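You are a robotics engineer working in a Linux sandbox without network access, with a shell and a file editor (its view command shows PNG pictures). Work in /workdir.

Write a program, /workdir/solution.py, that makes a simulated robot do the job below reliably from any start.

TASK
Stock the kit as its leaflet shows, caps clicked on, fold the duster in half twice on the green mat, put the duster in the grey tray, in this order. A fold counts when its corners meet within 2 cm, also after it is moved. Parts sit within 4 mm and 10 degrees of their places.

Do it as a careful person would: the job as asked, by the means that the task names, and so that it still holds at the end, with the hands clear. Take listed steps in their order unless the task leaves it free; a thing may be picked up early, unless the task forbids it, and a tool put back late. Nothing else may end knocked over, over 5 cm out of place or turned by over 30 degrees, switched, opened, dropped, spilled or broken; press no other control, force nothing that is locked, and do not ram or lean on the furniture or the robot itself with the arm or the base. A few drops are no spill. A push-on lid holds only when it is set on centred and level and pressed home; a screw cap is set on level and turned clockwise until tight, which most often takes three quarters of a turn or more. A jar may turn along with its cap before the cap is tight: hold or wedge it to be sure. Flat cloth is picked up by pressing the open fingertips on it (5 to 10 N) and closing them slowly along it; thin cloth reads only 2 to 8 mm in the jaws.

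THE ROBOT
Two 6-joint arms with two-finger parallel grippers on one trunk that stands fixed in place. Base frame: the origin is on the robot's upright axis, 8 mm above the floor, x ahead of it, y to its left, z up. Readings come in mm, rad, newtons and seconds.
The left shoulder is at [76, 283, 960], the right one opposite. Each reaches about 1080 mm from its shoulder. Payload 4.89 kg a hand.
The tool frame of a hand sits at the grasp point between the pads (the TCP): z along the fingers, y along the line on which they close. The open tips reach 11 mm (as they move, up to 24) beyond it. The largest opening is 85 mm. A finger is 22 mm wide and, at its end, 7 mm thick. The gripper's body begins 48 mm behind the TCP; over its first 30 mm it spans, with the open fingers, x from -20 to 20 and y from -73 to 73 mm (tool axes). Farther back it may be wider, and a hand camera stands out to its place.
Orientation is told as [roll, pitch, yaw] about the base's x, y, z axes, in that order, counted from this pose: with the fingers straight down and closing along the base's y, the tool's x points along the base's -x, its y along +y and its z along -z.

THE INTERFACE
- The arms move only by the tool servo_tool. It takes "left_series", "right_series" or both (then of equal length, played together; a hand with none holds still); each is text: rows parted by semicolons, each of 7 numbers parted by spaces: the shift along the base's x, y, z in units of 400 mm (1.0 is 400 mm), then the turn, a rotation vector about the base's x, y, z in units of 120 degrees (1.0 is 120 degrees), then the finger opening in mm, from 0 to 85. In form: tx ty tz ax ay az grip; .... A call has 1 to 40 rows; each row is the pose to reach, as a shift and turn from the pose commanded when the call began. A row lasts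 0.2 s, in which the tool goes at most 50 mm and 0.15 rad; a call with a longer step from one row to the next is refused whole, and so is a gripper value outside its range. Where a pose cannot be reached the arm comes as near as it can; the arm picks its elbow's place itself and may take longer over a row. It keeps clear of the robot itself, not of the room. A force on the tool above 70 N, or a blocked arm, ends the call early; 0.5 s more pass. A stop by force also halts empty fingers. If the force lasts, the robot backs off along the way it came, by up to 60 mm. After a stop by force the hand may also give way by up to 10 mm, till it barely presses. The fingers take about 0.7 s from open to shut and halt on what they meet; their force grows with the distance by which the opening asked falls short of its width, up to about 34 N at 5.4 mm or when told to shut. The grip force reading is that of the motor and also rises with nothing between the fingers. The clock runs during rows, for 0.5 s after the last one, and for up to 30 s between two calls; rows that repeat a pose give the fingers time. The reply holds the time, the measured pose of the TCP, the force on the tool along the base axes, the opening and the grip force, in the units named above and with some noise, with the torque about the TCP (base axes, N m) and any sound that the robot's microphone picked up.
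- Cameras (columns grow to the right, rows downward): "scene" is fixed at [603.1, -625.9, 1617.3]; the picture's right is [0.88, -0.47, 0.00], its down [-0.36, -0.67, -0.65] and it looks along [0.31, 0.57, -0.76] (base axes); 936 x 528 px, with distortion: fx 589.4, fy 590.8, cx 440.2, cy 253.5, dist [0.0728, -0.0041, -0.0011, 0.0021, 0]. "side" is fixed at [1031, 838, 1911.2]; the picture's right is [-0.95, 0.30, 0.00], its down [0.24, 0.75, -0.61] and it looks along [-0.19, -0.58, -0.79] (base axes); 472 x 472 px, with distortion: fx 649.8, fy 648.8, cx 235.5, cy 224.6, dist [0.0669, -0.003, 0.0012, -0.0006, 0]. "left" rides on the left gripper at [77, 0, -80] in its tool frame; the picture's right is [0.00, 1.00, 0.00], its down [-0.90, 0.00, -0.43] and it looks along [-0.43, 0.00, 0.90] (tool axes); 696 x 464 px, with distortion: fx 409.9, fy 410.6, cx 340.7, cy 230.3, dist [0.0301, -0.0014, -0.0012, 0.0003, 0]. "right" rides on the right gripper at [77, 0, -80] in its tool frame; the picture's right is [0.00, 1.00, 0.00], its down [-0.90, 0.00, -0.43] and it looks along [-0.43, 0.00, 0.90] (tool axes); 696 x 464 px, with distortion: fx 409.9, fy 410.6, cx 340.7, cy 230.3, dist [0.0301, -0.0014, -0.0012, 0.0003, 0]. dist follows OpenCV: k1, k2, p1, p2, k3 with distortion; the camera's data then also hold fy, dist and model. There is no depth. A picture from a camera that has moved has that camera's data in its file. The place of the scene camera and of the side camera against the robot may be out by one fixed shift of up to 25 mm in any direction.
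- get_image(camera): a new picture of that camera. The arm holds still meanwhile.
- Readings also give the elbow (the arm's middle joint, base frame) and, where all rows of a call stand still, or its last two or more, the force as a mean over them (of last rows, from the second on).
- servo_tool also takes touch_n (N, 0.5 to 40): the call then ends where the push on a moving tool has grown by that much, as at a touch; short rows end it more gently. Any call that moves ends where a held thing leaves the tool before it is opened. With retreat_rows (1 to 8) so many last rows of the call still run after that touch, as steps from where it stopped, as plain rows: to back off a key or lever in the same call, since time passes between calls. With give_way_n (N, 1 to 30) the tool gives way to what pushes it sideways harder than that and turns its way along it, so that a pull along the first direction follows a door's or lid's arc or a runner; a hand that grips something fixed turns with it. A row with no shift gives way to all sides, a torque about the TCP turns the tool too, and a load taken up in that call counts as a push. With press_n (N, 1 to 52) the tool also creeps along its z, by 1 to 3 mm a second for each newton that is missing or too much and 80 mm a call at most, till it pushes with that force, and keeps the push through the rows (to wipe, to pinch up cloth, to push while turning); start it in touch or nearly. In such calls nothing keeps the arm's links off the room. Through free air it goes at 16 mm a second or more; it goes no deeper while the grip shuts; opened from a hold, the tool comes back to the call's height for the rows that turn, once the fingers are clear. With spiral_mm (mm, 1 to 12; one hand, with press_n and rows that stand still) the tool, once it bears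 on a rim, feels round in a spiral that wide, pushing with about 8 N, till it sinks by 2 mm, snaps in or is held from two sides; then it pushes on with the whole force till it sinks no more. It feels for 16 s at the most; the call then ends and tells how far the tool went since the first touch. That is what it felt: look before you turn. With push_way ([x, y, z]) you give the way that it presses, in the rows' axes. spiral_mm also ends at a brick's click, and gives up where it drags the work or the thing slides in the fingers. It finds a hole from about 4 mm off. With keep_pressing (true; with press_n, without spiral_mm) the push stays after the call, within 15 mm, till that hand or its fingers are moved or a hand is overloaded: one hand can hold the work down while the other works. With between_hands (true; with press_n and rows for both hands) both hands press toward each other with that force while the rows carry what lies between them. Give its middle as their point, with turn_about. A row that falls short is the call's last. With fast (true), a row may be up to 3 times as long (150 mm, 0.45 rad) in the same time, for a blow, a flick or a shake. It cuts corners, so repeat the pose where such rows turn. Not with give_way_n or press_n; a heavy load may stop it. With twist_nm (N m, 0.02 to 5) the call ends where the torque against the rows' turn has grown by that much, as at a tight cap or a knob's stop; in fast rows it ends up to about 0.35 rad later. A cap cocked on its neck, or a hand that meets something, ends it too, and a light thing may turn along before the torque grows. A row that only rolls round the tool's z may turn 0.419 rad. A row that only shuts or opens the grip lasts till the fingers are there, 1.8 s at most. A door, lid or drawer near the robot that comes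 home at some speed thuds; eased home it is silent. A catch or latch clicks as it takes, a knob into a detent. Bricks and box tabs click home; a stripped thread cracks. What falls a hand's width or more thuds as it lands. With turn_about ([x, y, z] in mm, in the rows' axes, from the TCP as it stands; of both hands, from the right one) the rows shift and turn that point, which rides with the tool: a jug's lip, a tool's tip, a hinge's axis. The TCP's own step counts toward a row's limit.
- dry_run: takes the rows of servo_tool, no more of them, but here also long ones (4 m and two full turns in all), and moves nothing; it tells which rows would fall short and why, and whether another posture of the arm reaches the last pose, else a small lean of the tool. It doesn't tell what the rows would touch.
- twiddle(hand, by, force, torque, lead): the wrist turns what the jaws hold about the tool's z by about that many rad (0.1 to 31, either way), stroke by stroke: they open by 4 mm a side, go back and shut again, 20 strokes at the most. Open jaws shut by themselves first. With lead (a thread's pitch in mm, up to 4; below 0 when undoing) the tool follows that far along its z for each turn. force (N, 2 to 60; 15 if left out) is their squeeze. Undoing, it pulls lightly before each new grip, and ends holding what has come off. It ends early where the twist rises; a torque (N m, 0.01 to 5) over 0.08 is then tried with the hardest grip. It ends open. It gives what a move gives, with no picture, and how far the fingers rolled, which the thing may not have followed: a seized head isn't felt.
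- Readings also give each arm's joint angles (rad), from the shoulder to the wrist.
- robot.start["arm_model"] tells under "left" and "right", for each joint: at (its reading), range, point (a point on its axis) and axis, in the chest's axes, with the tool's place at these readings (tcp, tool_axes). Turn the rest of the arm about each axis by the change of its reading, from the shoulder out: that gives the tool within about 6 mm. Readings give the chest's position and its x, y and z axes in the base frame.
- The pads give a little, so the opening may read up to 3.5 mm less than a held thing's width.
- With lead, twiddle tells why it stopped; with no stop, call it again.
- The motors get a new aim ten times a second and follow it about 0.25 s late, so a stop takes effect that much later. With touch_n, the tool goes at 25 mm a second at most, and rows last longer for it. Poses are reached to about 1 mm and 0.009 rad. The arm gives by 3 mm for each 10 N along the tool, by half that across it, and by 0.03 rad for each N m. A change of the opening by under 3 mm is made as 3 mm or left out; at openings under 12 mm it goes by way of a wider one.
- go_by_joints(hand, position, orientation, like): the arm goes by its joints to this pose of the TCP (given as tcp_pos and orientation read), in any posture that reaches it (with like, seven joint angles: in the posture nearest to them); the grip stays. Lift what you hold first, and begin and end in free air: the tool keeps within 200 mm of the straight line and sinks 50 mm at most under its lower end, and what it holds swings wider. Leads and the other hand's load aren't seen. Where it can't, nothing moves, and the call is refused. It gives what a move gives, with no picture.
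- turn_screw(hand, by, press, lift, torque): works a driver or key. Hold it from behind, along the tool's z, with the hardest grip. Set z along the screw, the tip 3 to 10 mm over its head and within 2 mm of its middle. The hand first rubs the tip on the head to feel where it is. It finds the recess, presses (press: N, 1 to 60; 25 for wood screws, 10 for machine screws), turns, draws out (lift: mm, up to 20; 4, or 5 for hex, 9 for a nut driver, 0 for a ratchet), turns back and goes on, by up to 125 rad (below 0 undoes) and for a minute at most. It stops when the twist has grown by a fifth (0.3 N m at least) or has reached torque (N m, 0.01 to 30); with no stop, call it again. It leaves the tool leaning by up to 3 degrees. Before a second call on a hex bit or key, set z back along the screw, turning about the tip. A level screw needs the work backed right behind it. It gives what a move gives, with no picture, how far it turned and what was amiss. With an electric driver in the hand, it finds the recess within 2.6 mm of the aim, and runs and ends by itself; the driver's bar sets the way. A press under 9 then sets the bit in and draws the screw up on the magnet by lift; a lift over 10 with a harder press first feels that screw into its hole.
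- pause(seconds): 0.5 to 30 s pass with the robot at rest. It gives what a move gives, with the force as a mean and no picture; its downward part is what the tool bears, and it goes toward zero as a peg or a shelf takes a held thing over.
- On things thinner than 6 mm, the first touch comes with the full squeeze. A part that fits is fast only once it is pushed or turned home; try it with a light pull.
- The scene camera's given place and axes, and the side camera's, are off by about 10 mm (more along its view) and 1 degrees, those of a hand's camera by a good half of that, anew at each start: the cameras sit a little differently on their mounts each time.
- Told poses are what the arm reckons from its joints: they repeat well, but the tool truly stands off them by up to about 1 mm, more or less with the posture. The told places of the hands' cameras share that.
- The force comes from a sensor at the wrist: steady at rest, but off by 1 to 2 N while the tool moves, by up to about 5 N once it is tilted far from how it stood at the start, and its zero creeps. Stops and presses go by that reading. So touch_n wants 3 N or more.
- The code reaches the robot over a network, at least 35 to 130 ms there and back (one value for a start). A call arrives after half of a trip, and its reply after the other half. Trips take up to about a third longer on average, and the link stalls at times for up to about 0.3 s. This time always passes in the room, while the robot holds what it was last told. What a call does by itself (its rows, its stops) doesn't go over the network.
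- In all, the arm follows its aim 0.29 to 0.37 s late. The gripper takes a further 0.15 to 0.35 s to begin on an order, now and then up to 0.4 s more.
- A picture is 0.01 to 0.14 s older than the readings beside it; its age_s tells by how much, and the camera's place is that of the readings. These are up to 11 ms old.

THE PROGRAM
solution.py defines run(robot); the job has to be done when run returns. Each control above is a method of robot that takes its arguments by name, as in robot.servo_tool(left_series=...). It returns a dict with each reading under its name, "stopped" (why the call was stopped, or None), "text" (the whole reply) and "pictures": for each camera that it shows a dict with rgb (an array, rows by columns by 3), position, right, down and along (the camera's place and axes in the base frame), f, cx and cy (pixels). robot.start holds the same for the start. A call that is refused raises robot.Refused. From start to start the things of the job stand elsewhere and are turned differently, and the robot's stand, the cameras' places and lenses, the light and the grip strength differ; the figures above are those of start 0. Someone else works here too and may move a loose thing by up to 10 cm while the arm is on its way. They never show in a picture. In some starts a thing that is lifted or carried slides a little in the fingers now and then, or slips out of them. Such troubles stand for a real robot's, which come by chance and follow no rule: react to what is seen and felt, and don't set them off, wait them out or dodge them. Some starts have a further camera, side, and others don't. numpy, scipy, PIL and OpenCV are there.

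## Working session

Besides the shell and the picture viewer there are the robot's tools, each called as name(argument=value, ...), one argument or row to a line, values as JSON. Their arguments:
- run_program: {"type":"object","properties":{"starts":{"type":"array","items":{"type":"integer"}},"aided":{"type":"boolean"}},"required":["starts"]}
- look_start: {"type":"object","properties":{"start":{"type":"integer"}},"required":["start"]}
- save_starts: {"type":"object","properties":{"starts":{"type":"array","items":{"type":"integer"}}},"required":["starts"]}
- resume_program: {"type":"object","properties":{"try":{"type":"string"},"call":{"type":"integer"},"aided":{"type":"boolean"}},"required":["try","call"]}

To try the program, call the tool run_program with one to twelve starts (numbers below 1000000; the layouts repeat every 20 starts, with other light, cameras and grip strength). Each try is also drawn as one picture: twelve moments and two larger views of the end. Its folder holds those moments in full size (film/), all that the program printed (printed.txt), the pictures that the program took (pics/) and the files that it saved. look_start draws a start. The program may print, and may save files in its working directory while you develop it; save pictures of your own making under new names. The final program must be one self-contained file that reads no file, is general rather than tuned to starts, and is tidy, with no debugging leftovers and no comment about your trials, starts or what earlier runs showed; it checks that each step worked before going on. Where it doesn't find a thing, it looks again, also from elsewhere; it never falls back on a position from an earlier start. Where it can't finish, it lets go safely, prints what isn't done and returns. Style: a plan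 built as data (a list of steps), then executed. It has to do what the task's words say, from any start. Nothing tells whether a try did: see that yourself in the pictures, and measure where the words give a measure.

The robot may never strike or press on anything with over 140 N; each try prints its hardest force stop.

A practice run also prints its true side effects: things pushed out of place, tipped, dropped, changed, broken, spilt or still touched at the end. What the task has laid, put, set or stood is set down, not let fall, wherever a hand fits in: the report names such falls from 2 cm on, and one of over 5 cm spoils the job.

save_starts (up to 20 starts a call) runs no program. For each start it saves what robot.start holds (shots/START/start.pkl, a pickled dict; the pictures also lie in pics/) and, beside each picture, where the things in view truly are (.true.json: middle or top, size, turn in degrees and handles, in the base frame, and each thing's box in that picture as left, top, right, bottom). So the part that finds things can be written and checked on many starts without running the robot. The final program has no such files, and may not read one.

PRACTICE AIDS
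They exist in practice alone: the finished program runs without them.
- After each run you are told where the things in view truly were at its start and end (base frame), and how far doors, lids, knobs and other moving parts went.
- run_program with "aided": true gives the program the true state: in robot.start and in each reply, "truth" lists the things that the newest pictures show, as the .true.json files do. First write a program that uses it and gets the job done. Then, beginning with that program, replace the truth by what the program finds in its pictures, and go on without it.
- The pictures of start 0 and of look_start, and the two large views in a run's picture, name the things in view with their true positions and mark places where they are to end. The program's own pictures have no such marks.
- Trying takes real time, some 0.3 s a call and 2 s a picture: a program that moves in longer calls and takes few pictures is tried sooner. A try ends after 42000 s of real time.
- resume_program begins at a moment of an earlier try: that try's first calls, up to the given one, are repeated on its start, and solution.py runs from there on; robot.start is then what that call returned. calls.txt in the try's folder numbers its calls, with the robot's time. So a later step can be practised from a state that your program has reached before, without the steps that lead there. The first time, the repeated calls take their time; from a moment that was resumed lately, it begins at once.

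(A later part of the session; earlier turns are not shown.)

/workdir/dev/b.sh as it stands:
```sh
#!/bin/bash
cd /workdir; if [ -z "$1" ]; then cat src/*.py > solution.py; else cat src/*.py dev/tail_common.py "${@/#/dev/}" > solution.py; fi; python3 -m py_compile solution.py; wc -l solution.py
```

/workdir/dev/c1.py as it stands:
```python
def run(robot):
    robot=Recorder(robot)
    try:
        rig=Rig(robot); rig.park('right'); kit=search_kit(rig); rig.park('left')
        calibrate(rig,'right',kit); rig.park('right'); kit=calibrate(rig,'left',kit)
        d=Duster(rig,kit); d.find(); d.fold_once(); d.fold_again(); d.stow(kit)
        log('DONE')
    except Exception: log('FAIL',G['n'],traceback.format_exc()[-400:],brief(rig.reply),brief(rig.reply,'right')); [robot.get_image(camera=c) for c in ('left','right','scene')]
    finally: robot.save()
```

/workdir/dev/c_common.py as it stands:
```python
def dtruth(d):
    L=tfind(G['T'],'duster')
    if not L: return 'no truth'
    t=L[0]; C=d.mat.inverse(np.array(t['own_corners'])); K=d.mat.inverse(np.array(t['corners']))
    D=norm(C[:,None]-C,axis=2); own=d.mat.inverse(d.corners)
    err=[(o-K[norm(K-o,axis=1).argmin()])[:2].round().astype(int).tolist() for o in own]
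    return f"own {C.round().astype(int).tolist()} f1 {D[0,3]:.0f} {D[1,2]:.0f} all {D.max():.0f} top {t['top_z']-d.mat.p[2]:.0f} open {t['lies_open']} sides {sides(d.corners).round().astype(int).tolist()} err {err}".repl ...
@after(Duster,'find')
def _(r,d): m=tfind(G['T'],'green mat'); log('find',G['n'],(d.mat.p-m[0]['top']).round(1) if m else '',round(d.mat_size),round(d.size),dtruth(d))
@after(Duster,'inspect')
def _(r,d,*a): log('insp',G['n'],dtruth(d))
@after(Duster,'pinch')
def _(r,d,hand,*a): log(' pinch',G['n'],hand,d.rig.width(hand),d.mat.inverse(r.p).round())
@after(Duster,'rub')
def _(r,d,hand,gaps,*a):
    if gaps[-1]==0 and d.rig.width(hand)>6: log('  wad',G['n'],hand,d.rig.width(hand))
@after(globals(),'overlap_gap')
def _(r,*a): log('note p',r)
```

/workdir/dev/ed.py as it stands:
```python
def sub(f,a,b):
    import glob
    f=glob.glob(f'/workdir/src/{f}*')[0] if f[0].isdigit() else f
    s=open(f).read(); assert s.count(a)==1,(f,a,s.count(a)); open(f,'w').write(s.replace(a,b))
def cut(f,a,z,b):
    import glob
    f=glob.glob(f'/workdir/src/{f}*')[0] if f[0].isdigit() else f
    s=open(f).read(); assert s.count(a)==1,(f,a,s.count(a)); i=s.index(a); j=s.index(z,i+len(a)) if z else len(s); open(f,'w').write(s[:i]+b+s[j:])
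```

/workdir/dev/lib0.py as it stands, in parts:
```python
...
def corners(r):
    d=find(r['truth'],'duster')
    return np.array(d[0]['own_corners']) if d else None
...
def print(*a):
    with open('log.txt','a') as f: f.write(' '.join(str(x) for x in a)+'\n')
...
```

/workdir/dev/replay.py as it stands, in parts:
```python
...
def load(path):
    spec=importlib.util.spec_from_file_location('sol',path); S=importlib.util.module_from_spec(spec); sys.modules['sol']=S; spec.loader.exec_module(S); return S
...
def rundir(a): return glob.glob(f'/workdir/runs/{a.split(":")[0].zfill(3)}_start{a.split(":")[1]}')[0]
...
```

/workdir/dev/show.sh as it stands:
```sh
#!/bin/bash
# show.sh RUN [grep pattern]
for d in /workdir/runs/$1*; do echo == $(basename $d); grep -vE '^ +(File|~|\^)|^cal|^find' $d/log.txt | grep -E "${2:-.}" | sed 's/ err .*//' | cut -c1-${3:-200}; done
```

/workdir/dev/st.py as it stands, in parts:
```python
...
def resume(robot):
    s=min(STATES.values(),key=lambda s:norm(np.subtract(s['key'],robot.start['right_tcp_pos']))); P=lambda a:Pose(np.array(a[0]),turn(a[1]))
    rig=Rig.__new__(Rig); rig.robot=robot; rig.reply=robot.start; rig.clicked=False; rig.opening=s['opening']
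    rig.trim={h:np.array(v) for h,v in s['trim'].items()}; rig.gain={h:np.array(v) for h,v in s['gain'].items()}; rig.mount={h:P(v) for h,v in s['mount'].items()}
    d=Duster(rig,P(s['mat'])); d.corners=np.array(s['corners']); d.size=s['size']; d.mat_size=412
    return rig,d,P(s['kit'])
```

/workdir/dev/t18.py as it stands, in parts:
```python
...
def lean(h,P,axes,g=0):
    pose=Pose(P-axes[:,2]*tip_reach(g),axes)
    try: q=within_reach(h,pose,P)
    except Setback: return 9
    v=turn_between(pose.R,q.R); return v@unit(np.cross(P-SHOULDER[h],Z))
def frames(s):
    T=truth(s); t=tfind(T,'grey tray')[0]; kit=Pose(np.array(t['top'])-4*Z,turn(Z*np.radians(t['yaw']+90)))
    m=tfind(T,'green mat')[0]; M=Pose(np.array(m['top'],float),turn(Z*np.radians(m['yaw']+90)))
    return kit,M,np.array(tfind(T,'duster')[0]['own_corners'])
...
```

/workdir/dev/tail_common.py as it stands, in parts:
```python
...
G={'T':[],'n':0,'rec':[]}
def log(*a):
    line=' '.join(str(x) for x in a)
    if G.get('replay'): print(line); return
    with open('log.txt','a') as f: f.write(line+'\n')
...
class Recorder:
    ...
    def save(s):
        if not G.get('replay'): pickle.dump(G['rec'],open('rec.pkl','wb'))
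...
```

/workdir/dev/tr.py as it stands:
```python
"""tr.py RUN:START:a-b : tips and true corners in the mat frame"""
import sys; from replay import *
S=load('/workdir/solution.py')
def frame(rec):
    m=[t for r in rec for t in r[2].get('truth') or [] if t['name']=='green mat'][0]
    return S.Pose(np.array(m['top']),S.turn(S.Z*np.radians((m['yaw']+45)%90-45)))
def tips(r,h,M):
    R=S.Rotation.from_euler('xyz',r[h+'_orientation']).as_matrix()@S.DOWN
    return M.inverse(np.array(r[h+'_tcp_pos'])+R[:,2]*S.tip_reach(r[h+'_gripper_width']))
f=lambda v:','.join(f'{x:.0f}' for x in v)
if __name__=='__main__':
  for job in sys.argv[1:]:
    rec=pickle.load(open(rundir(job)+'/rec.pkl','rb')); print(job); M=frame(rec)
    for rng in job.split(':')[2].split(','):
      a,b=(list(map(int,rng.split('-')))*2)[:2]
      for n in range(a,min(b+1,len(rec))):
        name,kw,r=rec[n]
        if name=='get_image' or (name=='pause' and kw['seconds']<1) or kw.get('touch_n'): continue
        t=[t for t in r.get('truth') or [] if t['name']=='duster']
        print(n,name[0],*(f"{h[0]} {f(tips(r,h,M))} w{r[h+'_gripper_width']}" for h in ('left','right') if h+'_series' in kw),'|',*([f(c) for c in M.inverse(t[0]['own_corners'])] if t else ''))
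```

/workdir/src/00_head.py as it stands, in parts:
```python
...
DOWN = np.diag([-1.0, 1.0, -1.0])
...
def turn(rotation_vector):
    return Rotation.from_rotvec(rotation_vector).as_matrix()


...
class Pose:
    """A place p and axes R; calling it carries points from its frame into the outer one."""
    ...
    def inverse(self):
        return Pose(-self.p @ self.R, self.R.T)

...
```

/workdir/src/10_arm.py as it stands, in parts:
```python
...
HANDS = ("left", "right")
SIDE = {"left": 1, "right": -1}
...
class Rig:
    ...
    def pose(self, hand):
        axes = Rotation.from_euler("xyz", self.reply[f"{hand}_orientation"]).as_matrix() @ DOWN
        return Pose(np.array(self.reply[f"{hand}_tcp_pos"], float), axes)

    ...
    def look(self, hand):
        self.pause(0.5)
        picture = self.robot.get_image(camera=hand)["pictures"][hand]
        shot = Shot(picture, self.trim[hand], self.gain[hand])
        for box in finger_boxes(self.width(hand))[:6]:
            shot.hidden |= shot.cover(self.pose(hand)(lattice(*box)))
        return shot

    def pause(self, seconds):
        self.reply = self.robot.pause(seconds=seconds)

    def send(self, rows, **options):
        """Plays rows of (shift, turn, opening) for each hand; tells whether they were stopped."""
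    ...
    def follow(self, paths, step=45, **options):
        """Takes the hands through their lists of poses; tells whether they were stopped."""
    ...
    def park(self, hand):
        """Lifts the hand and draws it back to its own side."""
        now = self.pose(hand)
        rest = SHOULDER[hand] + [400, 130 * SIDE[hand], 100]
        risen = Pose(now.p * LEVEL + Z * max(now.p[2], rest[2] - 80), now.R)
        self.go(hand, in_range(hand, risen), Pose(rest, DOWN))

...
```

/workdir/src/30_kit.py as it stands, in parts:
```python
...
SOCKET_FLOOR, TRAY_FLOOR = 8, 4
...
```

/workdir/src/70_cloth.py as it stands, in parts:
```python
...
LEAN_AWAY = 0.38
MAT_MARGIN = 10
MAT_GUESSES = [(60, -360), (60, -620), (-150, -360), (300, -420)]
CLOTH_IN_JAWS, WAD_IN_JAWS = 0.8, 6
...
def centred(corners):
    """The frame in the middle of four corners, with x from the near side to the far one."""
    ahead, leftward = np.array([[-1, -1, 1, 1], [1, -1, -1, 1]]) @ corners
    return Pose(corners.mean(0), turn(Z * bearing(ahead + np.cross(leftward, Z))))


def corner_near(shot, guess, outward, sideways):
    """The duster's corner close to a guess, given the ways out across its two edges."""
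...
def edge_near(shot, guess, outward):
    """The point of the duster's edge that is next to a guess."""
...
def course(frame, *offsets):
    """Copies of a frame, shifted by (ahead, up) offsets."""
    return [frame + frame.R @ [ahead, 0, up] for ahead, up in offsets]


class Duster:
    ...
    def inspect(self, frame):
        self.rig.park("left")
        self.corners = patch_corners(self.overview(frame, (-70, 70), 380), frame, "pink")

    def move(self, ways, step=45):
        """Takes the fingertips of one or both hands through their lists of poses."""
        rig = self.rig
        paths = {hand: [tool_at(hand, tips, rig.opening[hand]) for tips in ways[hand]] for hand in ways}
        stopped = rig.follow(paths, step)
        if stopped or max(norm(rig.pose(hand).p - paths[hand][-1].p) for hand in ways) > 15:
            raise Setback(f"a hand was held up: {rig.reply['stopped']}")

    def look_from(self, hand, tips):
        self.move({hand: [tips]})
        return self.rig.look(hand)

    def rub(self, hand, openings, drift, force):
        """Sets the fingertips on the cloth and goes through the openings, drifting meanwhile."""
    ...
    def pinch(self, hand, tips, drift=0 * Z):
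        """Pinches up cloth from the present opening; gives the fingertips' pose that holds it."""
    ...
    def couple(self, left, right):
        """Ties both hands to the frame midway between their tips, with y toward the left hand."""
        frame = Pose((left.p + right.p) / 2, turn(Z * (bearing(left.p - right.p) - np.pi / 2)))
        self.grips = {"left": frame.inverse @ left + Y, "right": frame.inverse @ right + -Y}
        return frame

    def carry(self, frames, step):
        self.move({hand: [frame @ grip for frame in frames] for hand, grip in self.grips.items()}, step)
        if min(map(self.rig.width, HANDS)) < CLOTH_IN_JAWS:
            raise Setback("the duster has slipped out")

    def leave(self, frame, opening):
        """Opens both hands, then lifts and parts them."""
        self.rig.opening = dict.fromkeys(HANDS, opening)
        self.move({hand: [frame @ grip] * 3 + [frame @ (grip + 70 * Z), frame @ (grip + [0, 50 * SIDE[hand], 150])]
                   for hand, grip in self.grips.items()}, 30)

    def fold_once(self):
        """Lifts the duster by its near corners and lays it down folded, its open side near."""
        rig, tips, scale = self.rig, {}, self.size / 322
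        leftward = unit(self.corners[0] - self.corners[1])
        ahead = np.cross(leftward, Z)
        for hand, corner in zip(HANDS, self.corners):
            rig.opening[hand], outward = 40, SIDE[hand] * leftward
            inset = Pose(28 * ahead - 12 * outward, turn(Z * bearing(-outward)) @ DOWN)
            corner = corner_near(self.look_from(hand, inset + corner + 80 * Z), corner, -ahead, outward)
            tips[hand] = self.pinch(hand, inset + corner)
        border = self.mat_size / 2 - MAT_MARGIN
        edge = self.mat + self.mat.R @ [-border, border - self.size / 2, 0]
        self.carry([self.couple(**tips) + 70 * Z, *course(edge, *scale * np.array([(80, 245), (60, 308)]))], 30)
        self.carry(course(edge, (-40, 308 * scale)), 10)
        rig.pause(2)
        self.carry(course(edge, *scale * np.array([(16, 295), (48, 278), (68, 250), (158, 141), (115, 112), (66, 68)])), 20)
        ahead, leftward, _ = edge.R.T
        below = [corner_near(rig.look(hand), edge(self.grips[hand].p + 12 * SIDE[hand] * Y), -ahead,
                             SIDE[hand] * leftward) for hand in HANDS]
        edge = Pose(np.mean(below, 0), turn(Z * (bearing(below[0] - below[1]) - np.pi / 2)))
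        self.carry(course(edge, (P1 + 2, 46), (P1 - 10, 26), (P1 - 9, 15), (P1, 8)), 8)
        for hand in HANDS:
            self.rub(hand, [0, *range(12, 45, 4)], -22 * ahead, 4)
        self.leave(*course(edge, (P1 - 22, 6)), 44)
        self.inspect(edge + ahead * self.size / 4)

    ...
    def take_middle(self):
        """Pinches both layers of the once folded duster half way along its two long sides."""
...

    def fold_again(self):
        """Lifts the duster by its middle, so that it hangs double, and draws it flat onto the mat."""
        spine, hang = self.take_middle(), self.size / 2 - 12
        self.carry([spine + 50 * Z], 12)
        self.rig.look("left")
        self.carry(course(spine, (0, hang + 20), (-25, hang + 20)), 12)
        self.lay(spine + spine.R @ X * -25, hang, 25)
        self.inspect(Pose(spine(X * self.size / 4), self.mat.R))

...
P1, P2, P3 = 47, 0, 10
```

View /tmp/m.png

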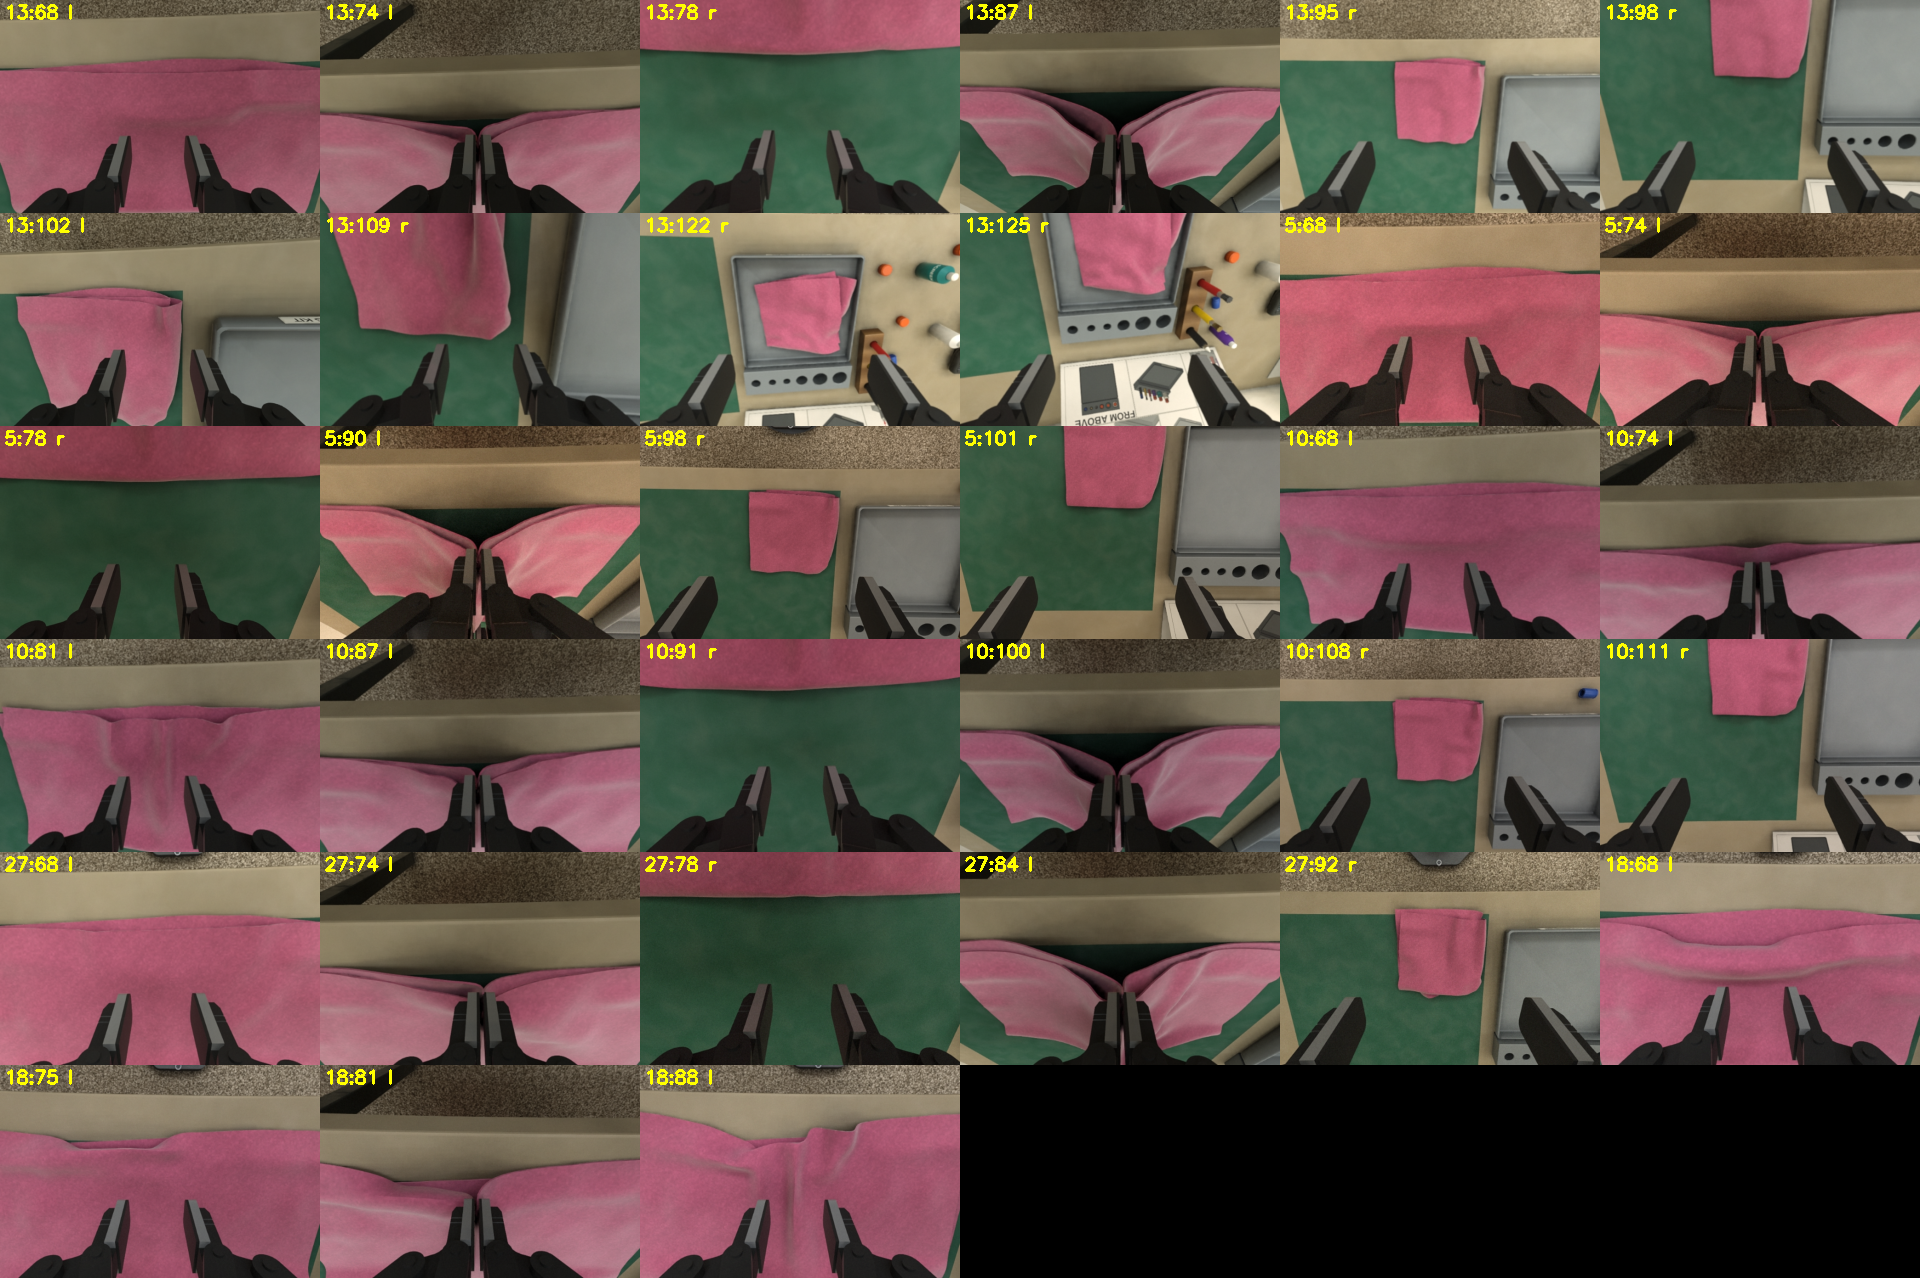

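```bash
cd /workdir/dev; python3 state.py 035:18:52 032:5:52 035:13:64 035:5:64 035:27:64 035:10:64 && cat > c4.py <<'E'
def run(robot):
    robot=Recorder(robot)
    try:
        rig,d,kit=resume(robot); ahead,leftward,_=d.mat.R.T
        rig.look('left')
        for hand in HANDS:
            d.rub(hand,[0,*range(12,45,4)],-22*ahead+SIDE[hand]*4*leftward,4); log(dtruth(d)[:110],rig.reply[hand+'_ft_force'])
        for k in range(2):
            rig.send({h:[(-ahead*4*s,0*Z,44) for s in (0,.5,1,1)] for h in HANDS},press_n=4,push_way=[0,0,-1]); log(dtruth(d)[:110],rig.reply['left_ft_force'],rig.reply['right_ft_force'])
        rig.send({h:[(ahead*8*s,0*Z,44) for s in (0,.3,.6,1,1)] for h in HANDS},press_n=4,push_way=[0,0,-1]); log(dtruth(d)[:110])
        rig.follow({h:[rig.pose(h)+60*Z] for h in HANDS}); log(dtruth(d)[:110])
    except Exception: log('FAIL',G['n'],traceback.format_exc()[-400:])
    finally: robot.save()
E
./b.sh c_common.py st.py c4.py; python3 - <<'E'
from tr import *
for job in ['035:5','035:10','035:13','035:18','035:27','034:15','034:27']:
    rec=pickle.load(open(rundir(job)+'/rec.pkl','rb')); M=frame(rec)
    t=[t for t in rec[64][2]['truth'] if t['name']=='duster'][0]
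    print(job,M.inverse(t['corners']).round().astype(int).tolist(),[l for l in open(rundir(job)+'/log.txt') if l.startswith('insp')][0].split('err')[1].strip())
E
python3 tr.py 035:27:69-88
```

```text
1541 solution.py
035:5 [[-203, 202, 3], [-205, -128, 3], [-40, -130, 3], [-37, 195, 1]] [[3,0],[0,1],[-2,-1],[0,-4]]
035:10 [[-203, 202, 3], [-206, -128, 1], [-44, -131, 9], [-42, 202, 1]] [[1,-1],[1,0],[-1,-3],[0,-3]]
035:13 [[-200, 202, 2], [-207, -127, 0], [-44, -131, 1], [-39, 198, 0]] [[2,1],[-1,2],[-3,-1],[-1,-2]]
035:18 [[-205, 196, 1], [-201, -132, 1], [-37, -131, 3], [-41, 199, 1]] [[2,-2],[5,0],[-2,-2],[-4,0]]
035:27 [[-203, 202, 3], [-209, -127, 1], [-44, -132, 5], [-40, 200, 1]] [[0,-3],[1,0],[-2,-3],[-2,-1]]
034:15 [[-202, 200, 3], [-202, -130, 3], [-40, -132, 11], [-44, 205, 11]] [[0,-2],[0,0],[-1,-6],[2,2]]
034:27 [[-203, 201, 3], [-211, -129, 1], [-52, -137, 14], [-46, 198, 14]] [[0,-5],[3,-1],[1,-4],[1,3]]
035:27:69-88
69 s l -204,35,16 w36.1 | -203,202,3 -208,-128,4 -209,-127,1 -202,201,1
71 s l -203,35,4 w4.4 | -217,188,3 -217,-118,3 -217,-120,1 -213,190,1
72 s l -203,35,22 w2.3 | -218,183,3 -221,-116,3 -219,-119,1 -216,186,1
75 s l -204,35,8 w2.3 | -218,183,3 -220,-116,3 -219,-119,1 -217,184,1
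76 s r -5,32,70 w35.6 | -218,184,3 -221,-116,3 -219,-119,1 -217,184,1
79 s r -61,32,15 w35.6 | -218,184,3 -221,-116,3 -219,-119,1 -217,184,1
81 s r -61,33,2 w3.9 | -205,184,3 -210,-112,4 -217,-117,1 -213,186,2
82 s l -204,36,49 w2.3 r -62,32,47 w2.3 | -201,174,3 -209,-105,3 -216,-111,1 -208,175,2
85 s l -205,11,168 w2.3 r -61,8,169 w2.3 | -189,37,21 -204,5,21 -211,12,6 -196,21,14
86 p | -189,27,20 -204,-2,21 -211,8,6 -196,17,15
87 s l -201,184,12 w2.3 r -58,180,13 w2.3 | -194,59,1 -213,45,16 -217,33,12 -198,50,1
88 s l -251,191,162 w30.4 r -7,186,161 w30.4 | -194,59,1 -215,48,15 -219,36,13 -198,50,1
```

resume_program(
  try="035_start18",
  call=52,
  aided=true,
)

```text
start 18: the program ran to its end; ended at 127 s after 10 calls; force stops 0; side effects: none; picture: runs/036_start18/film.png
truly, at the start (base frame, mm): contact cleaner bottle middle [480.0, 579.0, 784.0], turned 156.0 degrees; screen cleaner bottle middle [450.0, 515.0, 784.0], turned 2.0 degrees; swab tube middle [609.0, 621.0, 784.0], turned -115.0 degrees; soft brush middle [535.0, 520.0, 802.0], turned -93.0 degrees; brass brush middle [595.0, 517.0, 802.0], turned -93.0 degrees; contact pen middle [655.0, 514.0, 799.0], turned -93.0 degrees; bottle cap middle [356.0, 443.0, 753.0], turned 29.0 degrees; bottle cap middle [484.0, 643.0, 753.0], turned -59.0 degrees; bottle cap middle [719.0, 586.0, 753.0], turned 130.0 degrees; pen cap middle [746.0, 483.0, 753.0], turned 56.0 degrees; duster middle [649.0, -11.0, 746.0], its own corners [[436.0, 83.0, 746.0], [546.0, -225.0, 745.0], [858.0, -100.0, 745.0], [755.0, 183.0, 745.0]], 96% lying open; green mat top [645.0, -25.0, 744.0], turned -81.0 degrees; grey tray top [522.0, 319.0, 748.0], turned -81.0 degrees; brush holder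 middle [595.0, 517.0, 758.0], turned -93.0 degrees; small microphone middle [475.0, 732.0, 759.0], turned -79.0 degrees; small microphone middle [586.0, 751.0, 759.0], turned -77.0 degrees
truly, at the end (base frame, mm): contact cleaner bottle middle [480.0, 579.0, 784.0], turned 156.0 degrees; screen cleaner bottle middle [450.0, 515.0, 784.0], turned 2.0 degrees; swab tube middle [609.0, 621.0, 784.0], turned -115.0 degrees; soft brush middle [535.0, 520.0, 802.0], turned -93.0 degrees; brass brush middle [595.0, 517.0, 802.0], turned -93.0 degrees; contact pen middle [655.0, 514.0, 799.0], turned -93.0 degrees; bottle cap middle [356.0, 443.0, 753.0], turned 29.0 degrees; bottle cap middle [484.0, 643.0, 753.0], turned -59.0 degrees; bottle cap middle [719.0, 586.0, 753.0], turned 130.0 degrees; pen cap middle [746.0, 483.0, 753.0], turned 56.0 degrees; duster middle [513.0, -12.0, 746.0], its own corners [[413.0, 140.0, 747.0], [469.0, -188.0, 746.0], [467.0, -187.0, 745.0], [412.0, 138.0, 745.0]], 50% lying open; green mat top [645.0, -25.0, 744.0], turned -81.0 degrees; grey tray top [522.0, 319.0, 748.0], turned -81.0 degrees; cleaning kit middle [553.0, 325.0, 764.0], turned -81.0 degrees; brush holder middle [595.0, 517.0, 758.0], turned -93.0 degrees
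```

resume_program(
  try="032_start5",
  call=52,
  aided=true,
)

```text
start 5: the program ran to its end; ended at 129 s after 10 calls; force stops 0; side effects: none; picture: runs/037_start5/film.png
truly, at the start (base frame, mm): contact cleaner bottle middle [393.0, 719.0, 774.0], turned 56.0 degrees; screen cleaner bottle middle [656.0, 662.0, 774.0], turned -172.0 degrees; swab tube middle [569.0, 651.0, 774.0], turned 145.0 degrees; soft brush middle [552.0, 573.0, 792.0], turned -75.0 degrees; brass brush middle [610.0, 588.0, 792.0], turned -75.0 degrees; contact pen middle [668.0, 604.0, 789.0], turned -75.0 degrees; bottle cap middle [373.0, 446.0, 743.0], turned 172.0 degrees; bottle cap middle [611.0, 733.0, 743.0], turned 28.0 degrees; bottle cap middle [478.0, 615.0, 743.0], turned -98.0 degrees; pen cap middle [445.0, 561.0, 743.0], turned 56.0 degrees; duster middle [699.0, 55.0, 736.0], its own corners [[478.0, 130.0, 736.0], [616.0, -167.0, 735.0], [915.0, -14.0, 735.0], [786.0, 258.0, 735.0]], 97% lying open; green mat top [690.0, 63.0, 734.0], turned -76.0 degrees; grey tray top [542.0, 397.0, 738.0], turned -76.0 degrees; brush holder middle [610.0, 588.0, 748.0], turned -75.0 degrees; cleaning kit middle [574.0, 405.0, 754.0], turned -76.0 degrees; small microphone middle [357.0, 779.0, 749.0], turned -79.0 degrees
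truly, at the end (base frame, mm): contact cleaner bottle middle [393.0, 719.0, 774.0], turned 56.0 degrees; screen cleaner bottle middle [656.0, 662.0, 774.0], turned -172.0 degrees; swab tube middle [569.0, 651.0, 774.0], turned 145.0 degrees; soft brush middle [552.0, 573.0, 792.0], turned -75.0 degrees; brass brush middle [610.0, 588.0, 792.0], turned -75.0 degrees; contact pen middle [668.0, 604.0, 789.0], turned -75.0 degrees; bottle cap middle [373.0, 446.0, 743.0], turned 172.0 degrees; bottle cap middle [611.0, 733.0, 743.0], turned 28.0 degrees; bottle cap middle [478.0, 615.0, 743.0], turned -98.0 degrees; pen cap middle [445.0, 561.0, 743.0], turned 56.0 degrees; duster middle [542.0, 64.0, 736.0], its own corners [[432.0, 213.0, 737.0], [502.0, -115.0, 736.0], [503.0, -112.0, 735.0], [435.0, 211.0, 735.0]], 51% lying open; green mat top [690.0, 63.0, 734.0], turned -76.0 degrees; grey tray top [542.0, 397.0, 738.0], turned -76.0 degrees; cleaning kit middle [574.0, 405.0, 754.0], turned -76.0 degrees; brush holder middle [610.0, 588.0, 748.0], turned -75.0 degrees
```

```bash
cd /workdir/dev; ./show.sh 036; ./show.sh 037
```

```text
== 036_start18
own [[-200,202,3],[-169,-128,3],[-199,-129,1],[-201,200,1]] f1 3 31 all 332 top 26 open 0.5 sides [325,332,298 [0.2, 0.8, 0.2]
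own [[-200,202,3],[-197,-131,2],[-200,-129,1],[-201,200,1]] f1 3 3 all 333 top 16 open 0.5 sides [325,332,298, [0.6, -0.3, 2.5]
own [[-200,202,3],[-197,-131,2],[-200,-129,1],[-201,200,1]] f1 3 3 all 333 top 16 open 0.5 sides [325,332,298, [2.2, -0.1, 3.7] [1.4, 0.7, 4.8]
own [[-200,202,3],[-197,-131,2],[-200,-129,1],[-201,200,1]] f1 3 3 all 333 top 18 open 0.49 sides [325,332,298 [2.1, 1.0, 4.8] [1.6, 0.1, 3.3]
own [[-200,202,2],[-197,-131,2],[-199,-129,1],[-201,200,1]] f1 2 2 all 333 top 17 open 0.49 sides [325,332,298
own [[-200,202,3],[-198,-131,2],[-200,-129,1],[-201,200,1]] f1 3 2 all 333 top 17 open 0.5 sides [325,332,298,
== 037_start5
own [[-214,207,3],[-191,-126,3],[-220,-126,1],[-212,204,1]] f1 4 30 all 334 top 22 open 0.5 sides [325,333,298 [0.2, 0.6, 5.0]
own [[-214,207,3],[-218,-128,3],[-220,-126,1],[-212,204,1]] f1 4 4 all 335 top 13 open 0.5 sides [325,333,298, [0.7, 1.5, 3.9]
own [[-214,207,3],[-219,-128,2],[-220,-126,1],[-212,204,1]] f1 4 3 all 335 top 11 open 0.5 sides [325,333,298, [1.7, 0.8, 3.8] [2.0, 0.4, 2.9]
own [[-214,207,3],[-224,-128,2],[-220,-126,1],[-212,204,1]] f1 4 4 all 335 top 13 open 0.51 sides [325,333,298 [1.7, 0.9, 4.3] [1.3, 0.4, 3.3]
own [[-214,207,3],[-220,-128,2],[-220,-126,1],[-212,204,1]] f1 3 2 all 335 top 12 open 0.5 sides [325,333,298,
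own [[-214,207,3],[-222,-128,2],[-220,-126,1],[-212,204,1]] f1 4 3 all 335 top 12 open 0.51 sides [325,333,298
```

```bash
cd /workdir/dev; python3 - <<'E'
from tr import *
for job,n in [('035:5',88),('035:10',98),('035:13',85),('035:27',82),('032:15',79),('032:27',79),('032:18',79),('032:13',79),('032:5',79),('031:10',82),('031:13',82),('031:18',82),('034:5',82),('034:13',82),('034:18',82),('034:27',82),('034:15',88)]:
    rec=pickle.load(open(rundir(job)+'/rec.pkl','rb')); M=frame(rec); r=rec[n][2]
    t=[t for t in r['truth'] if t['name']=='duster'][0]
    L,R=tips(r,'left',M),tips(r,'right',M); K=M.inverse(t['corners']); C=M.inverse(t['own_corners'])
    h=[t for t in rec[n+3][2]['truth'] if t['name']=='duster'][0]; H=M.inverse(h['own_corners'])-tips(rec[n+3][2],'left',M)
    print(job,f(R),'far',f(K[3]-R),f(K[2]-R),'near',f(C[:,1]-L[1]),'hang x',f(H[:,0]),'z',f(H[:,2]))
E
```

```text
035:5 -57,30,47 far 11,146,-41 6,-144,-43 near 138,-139,-142,144 hang x -4,-3,6,-1 z -145,-146,-160,-159
035:10 -59,33,47 far 6,146,-40 5,-143,-34 near 136,-135,-143,144 hang x -6,-5,5,-1 z -144,-142,-160,-160
035:13 -58,32,45 far -151,150,-44 12,144,-42 near 139,-138,-141,143 hang x -0,-4,2,-2 z -146,-145,-159,-158
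035:27 -62,32,47 far -146,143,-45 20,131,-44 near 138,-141,-147,139 hang x 15,0,-6,9 z -147,-147,-162,-154
032:15 -65,28,45 far 12,146,-43 9,-144,-41 near 143,-144,-143,143 hang x -5,-1,-2,-3 z -154,-154,-156,-156
032:27 -69,25,47 far 12,160,-45 6,-129,-45 near 158,-126,-124,156 hang x -3,1,2,-9 z -165,-134,-140,-164
032:18 -73,23,46 far -148,163,-43 16,161,-45 near 159,-130,-126,156 hang x -9,-1,-1,-8 z -159,-137,-144,-168
032:13 -69,26,46 far 3,159,-35 1,-134,-45 near 144,-126,-127,154 hang x -18,2,-13,-12 z -149,-139,-140,-164
032:5 -73,25,47 far -146,161,-46 20,148,-42 near 147,-134,-133,154 hang x 25,13,-17,-4 z -164,-158,-154,-164
031:10 -40,24,47 far 11,146,-46 5,-145,-42 near 144,-143,-145,145 hang x 7,7,-7,-5 z -160,-160,-161,-161
031:13 -45,22,45 far 15,144,-45 8,-144,-44 near 141,-143,-145,144 hang x 21,21,-4,-5 z -163,-161,-162,-162
031:18 -44,24,47 far 6,147,-46 10,-143,-44 near 142,-142,-144,144 hang x 1,-8,-13,-12 z -156,-153,-158,-159
034:5 -49,33,46 far 8,148,-41 6,-149,-43 near 141,-140,-160,161 hang x -6,7,37,52 z -151,-152,-167,-167
034:13 -54,36,45 far 3,150,-41 9,-149,-40 near 141,-140,-161,159 hang x -3,-2,69,63 z -153,-151,-168,-167
034:18 -50,35,47 far 3,152,-37 10,-148,-43 near 142,-139,-159,158 hang x -2,2,67,69 z -152,-153,-167,-167
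034:27 -55,29,47 far 11,150,-44 6,-148,-44 near 141,-142,-157,164 hang x -2,-0,71,55 z -153,-151,-168,-168
034:15 -56,35,45 far -3,153,-37 11,-148,-29 near 140,-142,-155,154 hang x 3,-6,30,70 z -154,-151,-167,-167
```

```bash
cd /workdir/dev; python3 - <<'E'
from ed import *
sub('70','-22 * ahead, 4)','5 * SIDE[hand] * leftward - 22 * ahead, 4)')
cut('70','    def fold_again(self):','\n\nP1, P2','''    def fold_again(self, kit):
        """Lifts the duster by its middle, so that it hangs double, and draws it taut toward the tray."""
        spine, hang = self.take_middle(), self.size / 2 - 12
        lane = np.clip(self.mat.inverse(kit.p)[0] + LANE, self.size / 4 - self.mat_size / 2 + MAT_MARGIN, 0)
        end = self.mat @ Pose(np.array([lane, self.mat_size / 2 - 25, 0]), turn(Z * np.pi / 2))
        start = end + end.R @ X * -(hang + 75)
        self.carry([spine + 50 * Z], 12)
        self.rig.look("left")
        self.carry([frame + Z * (hang + 20) for frame in (spine, start)], 12)
        self.rig.pause(1)
        slope = hang * np.array([(0, 1.1), (0.2, 1), (0.42, 0.83), (0.8, 0.42), (1.03, 0.2)])
        self.carry([*course(start, *slope), *course(end, (-20, 24), (0, 12))], 10)
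        self.leave(*course(end, (6, 12)), 30)
        self.inspect(Pose(end(X * -self.size / 5), self.mat.R))

    def take_spine(self):
        """Sweeps the spine of the twice folded duster up into both hands."""
        rig, tips, square = self.rig, {}, centred(self.corners)
        (ahead, leftward, _), upright = square.R.T, square.R @ DOWN
        rig.park("right")
        for hand, corner, depth in zip(HANDS, self.corners[[0, 3]], (16, 22)):
            rig.opening[hand], outward = 32, -SIDE[hand] * ahead
            inset = Pose(-4 * leftward, turn(-ahead * 0.12) @ upright)
            shot = self.look_from(hand, inset + corner + 25 * ahead + 80 * Z)
            corner = corner_near(shot, corner, leftward, outward)
            grip = self.pinch(hand, inset + edge_near(shot, corner - depth * outward, leftward), -16 * leftward).p
            tips[hand] = Pose(grip, turn(-leftward * LEAN_AWAY * (hand == "left")) @ upright)
            self.move({hand: [tips[hand] + 8 * Z]})
        return self.couple(**tips)

    def stow(self, kit):
        """Draws the folded duster by its spine over the tray's rim and lays it down inside."""
        spine = self.take_spine()
        lane = kit @ Pose(np.array([LANE, 0, TRAY_FLOOR]), turn(Z * np.pi / 2))
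        self.carry([*course(spine, (15, 25)), *course(lane, (-130, 55), (-50, 55), (25, 30), (48, 14))], 12)
        self.leave(*course(lane, (56, 14)), 30)
        self.inspect(kit)
''')
sub('70','MAT_MARGIN = 10','MAT_MARGIN = 10\nLANE = -10')
sub('/workdir/dev/c1.py','d.fold_again()','d.fold_again(kit)')
E
cat t18.py; ./b.sh c_common.py c1.py
```

```text
from t11 import *
def lean(h,P,axes,g=0):
    pose=Pose(P-axes[:,2]*tip_reach(g),axes)
    try: q=within_reach(h,pose,P)
    except Setback: return 9
    v=turn_between(pose.R,q.R); return v@unit(np.cross(P-SHOULDER[h],Z))
def frames(s):
    T=truth(s); t=tfind(T,'grey tray')[0]; kit=Pose(np.array(t['top'])-4*Z,turn(Z*np.radians(t['yaw']+90)))
    m=tfind(T,'green mat')[0]; M=Pose(np.array(m['top'],float),turn(Z*np.radians(m['yaw']+90)))
    return kit,M,np.array(tfind(T,'duster')[0]['own_corners'])
if __name__=='__main__':
  for s in sorted([*range(20),*range(40,60)],key=lambda s:(s%20,s)):
    kit,M,C=frames(s); A=M.R@DOWN
    L=[lean('left',C[0]+M.R@[28,-12,0],A,40),lean('right',C[1]+M.R@[28,12,0],A,40),lean('left',M([-180,188,315]),A),lean('right',M([-180,-118,315]),A),lean('left',M([-20,188,145]),A),
       lean('left',M([-170,180,0]),A),lean('right',M([-30,180,0]),A),lean('left',M([-170,-70,0]),A),lean('right',M([-170,-70,0]),A),lean('right',kit([50,60,14]),A),lean('right',kit([50,-80,170]),A),lean('left',kit([-60,60,14]),A)]
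    print(f'{s:2d}',kit.p.astype(int),int(np.degrees(bearing(kit.R[:,0]))),kit.inverse(M.p).round().astype(int),' '.join(f'{l:.2f}' if abs(l)>.005 else '  . ' for l in L),M.inverse(C)[:,:2].round().astype(int).ravel())
1528 solution.py
```

```bash
cd /workdir/dev; cat > t20.py <<'E'
from t18 import *
for s in sorted([*range(20),40,47,55,59],key=lambda s:(s%20,s)):
    kit,M,C=frames(s); A=kit.R@DOWN; B=turn(-kit.R[:,1]*.38)@A
    L=[lean('right',kit([50,56,14]),A,30),lean('right',kit([100,56,164]),A,30),lean('left',kit([-75,56,14]),B),lean('left',kit([-125,56,164]),B),lean('right',kit([62,-180,10]),A),lean('right',kit([112,-175,160]),A),lean('left',kit([-82,-400,170]),B)]
    print(f'{s:2d}',kit.p.astype(int)[:2],' '.join(f'{l:5.2f}' if abs(l)>.005 else '   . ' for l in L))
E
python3 t20.py
```

```text
 0 [781 111]  0.22  0.45    .     .     .   0.07  0.01
40 [680 159]  0.04  0.26    .     .     .     .     . 
 1 [621 170]    .   0.14    .     .     .     .     . 
 2 [687 162]  0.07  0.28    .     .     .     .     . 
 3 [636  22]    .     .     .     .     .     .     . 
 4 [582 255]  0.06  0.29    .     .     .     .     . 
 5 [542 397]  0.47  0.70 -0.09 -0.02    .   0.13    . 
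 6 [747 106]  0.10  0.32    .     .     .     .     . 
 7 [795 106]  0.26  0.47    .     .     .     .     . 
47 [598 138]    .     .     .     .     .     .     . 
 8 [568  77]    .     .     .     .     .     .     . 
 9 [583 246]  0.04  0.26    .     .     .     .     . 
10 [708 -77]    .     .     .     .     .     .   0.18
11 [611 258]  0.14  0.37    .     .     .     .     . 
12 [652 209]  0.10  0.32    .     .     .     .     . 
13 [846 100]  0.44  0.67    .     .     .   0.12    . 
14 [628  35]    .     .     .     .     .     .     . 
15 [780  44]  0.05  0.29    .     .     .   0.06  0.48
55 [610 171]    .   0.12    .     .     .     .     . 
16 [700  89]    .   0.15    .     .     .     .     . 
17 [751 168]  0.27  0.50    .     .     .   0.06    . 
18 [522 319]  0.13  0.34 -0.12 -0.01    .     .     . 
19 [733 145]  0.15  0.38    .     .     .   0.03    . 
59 [569 279]  0.11  0.31    .     .     .     .     . 
```

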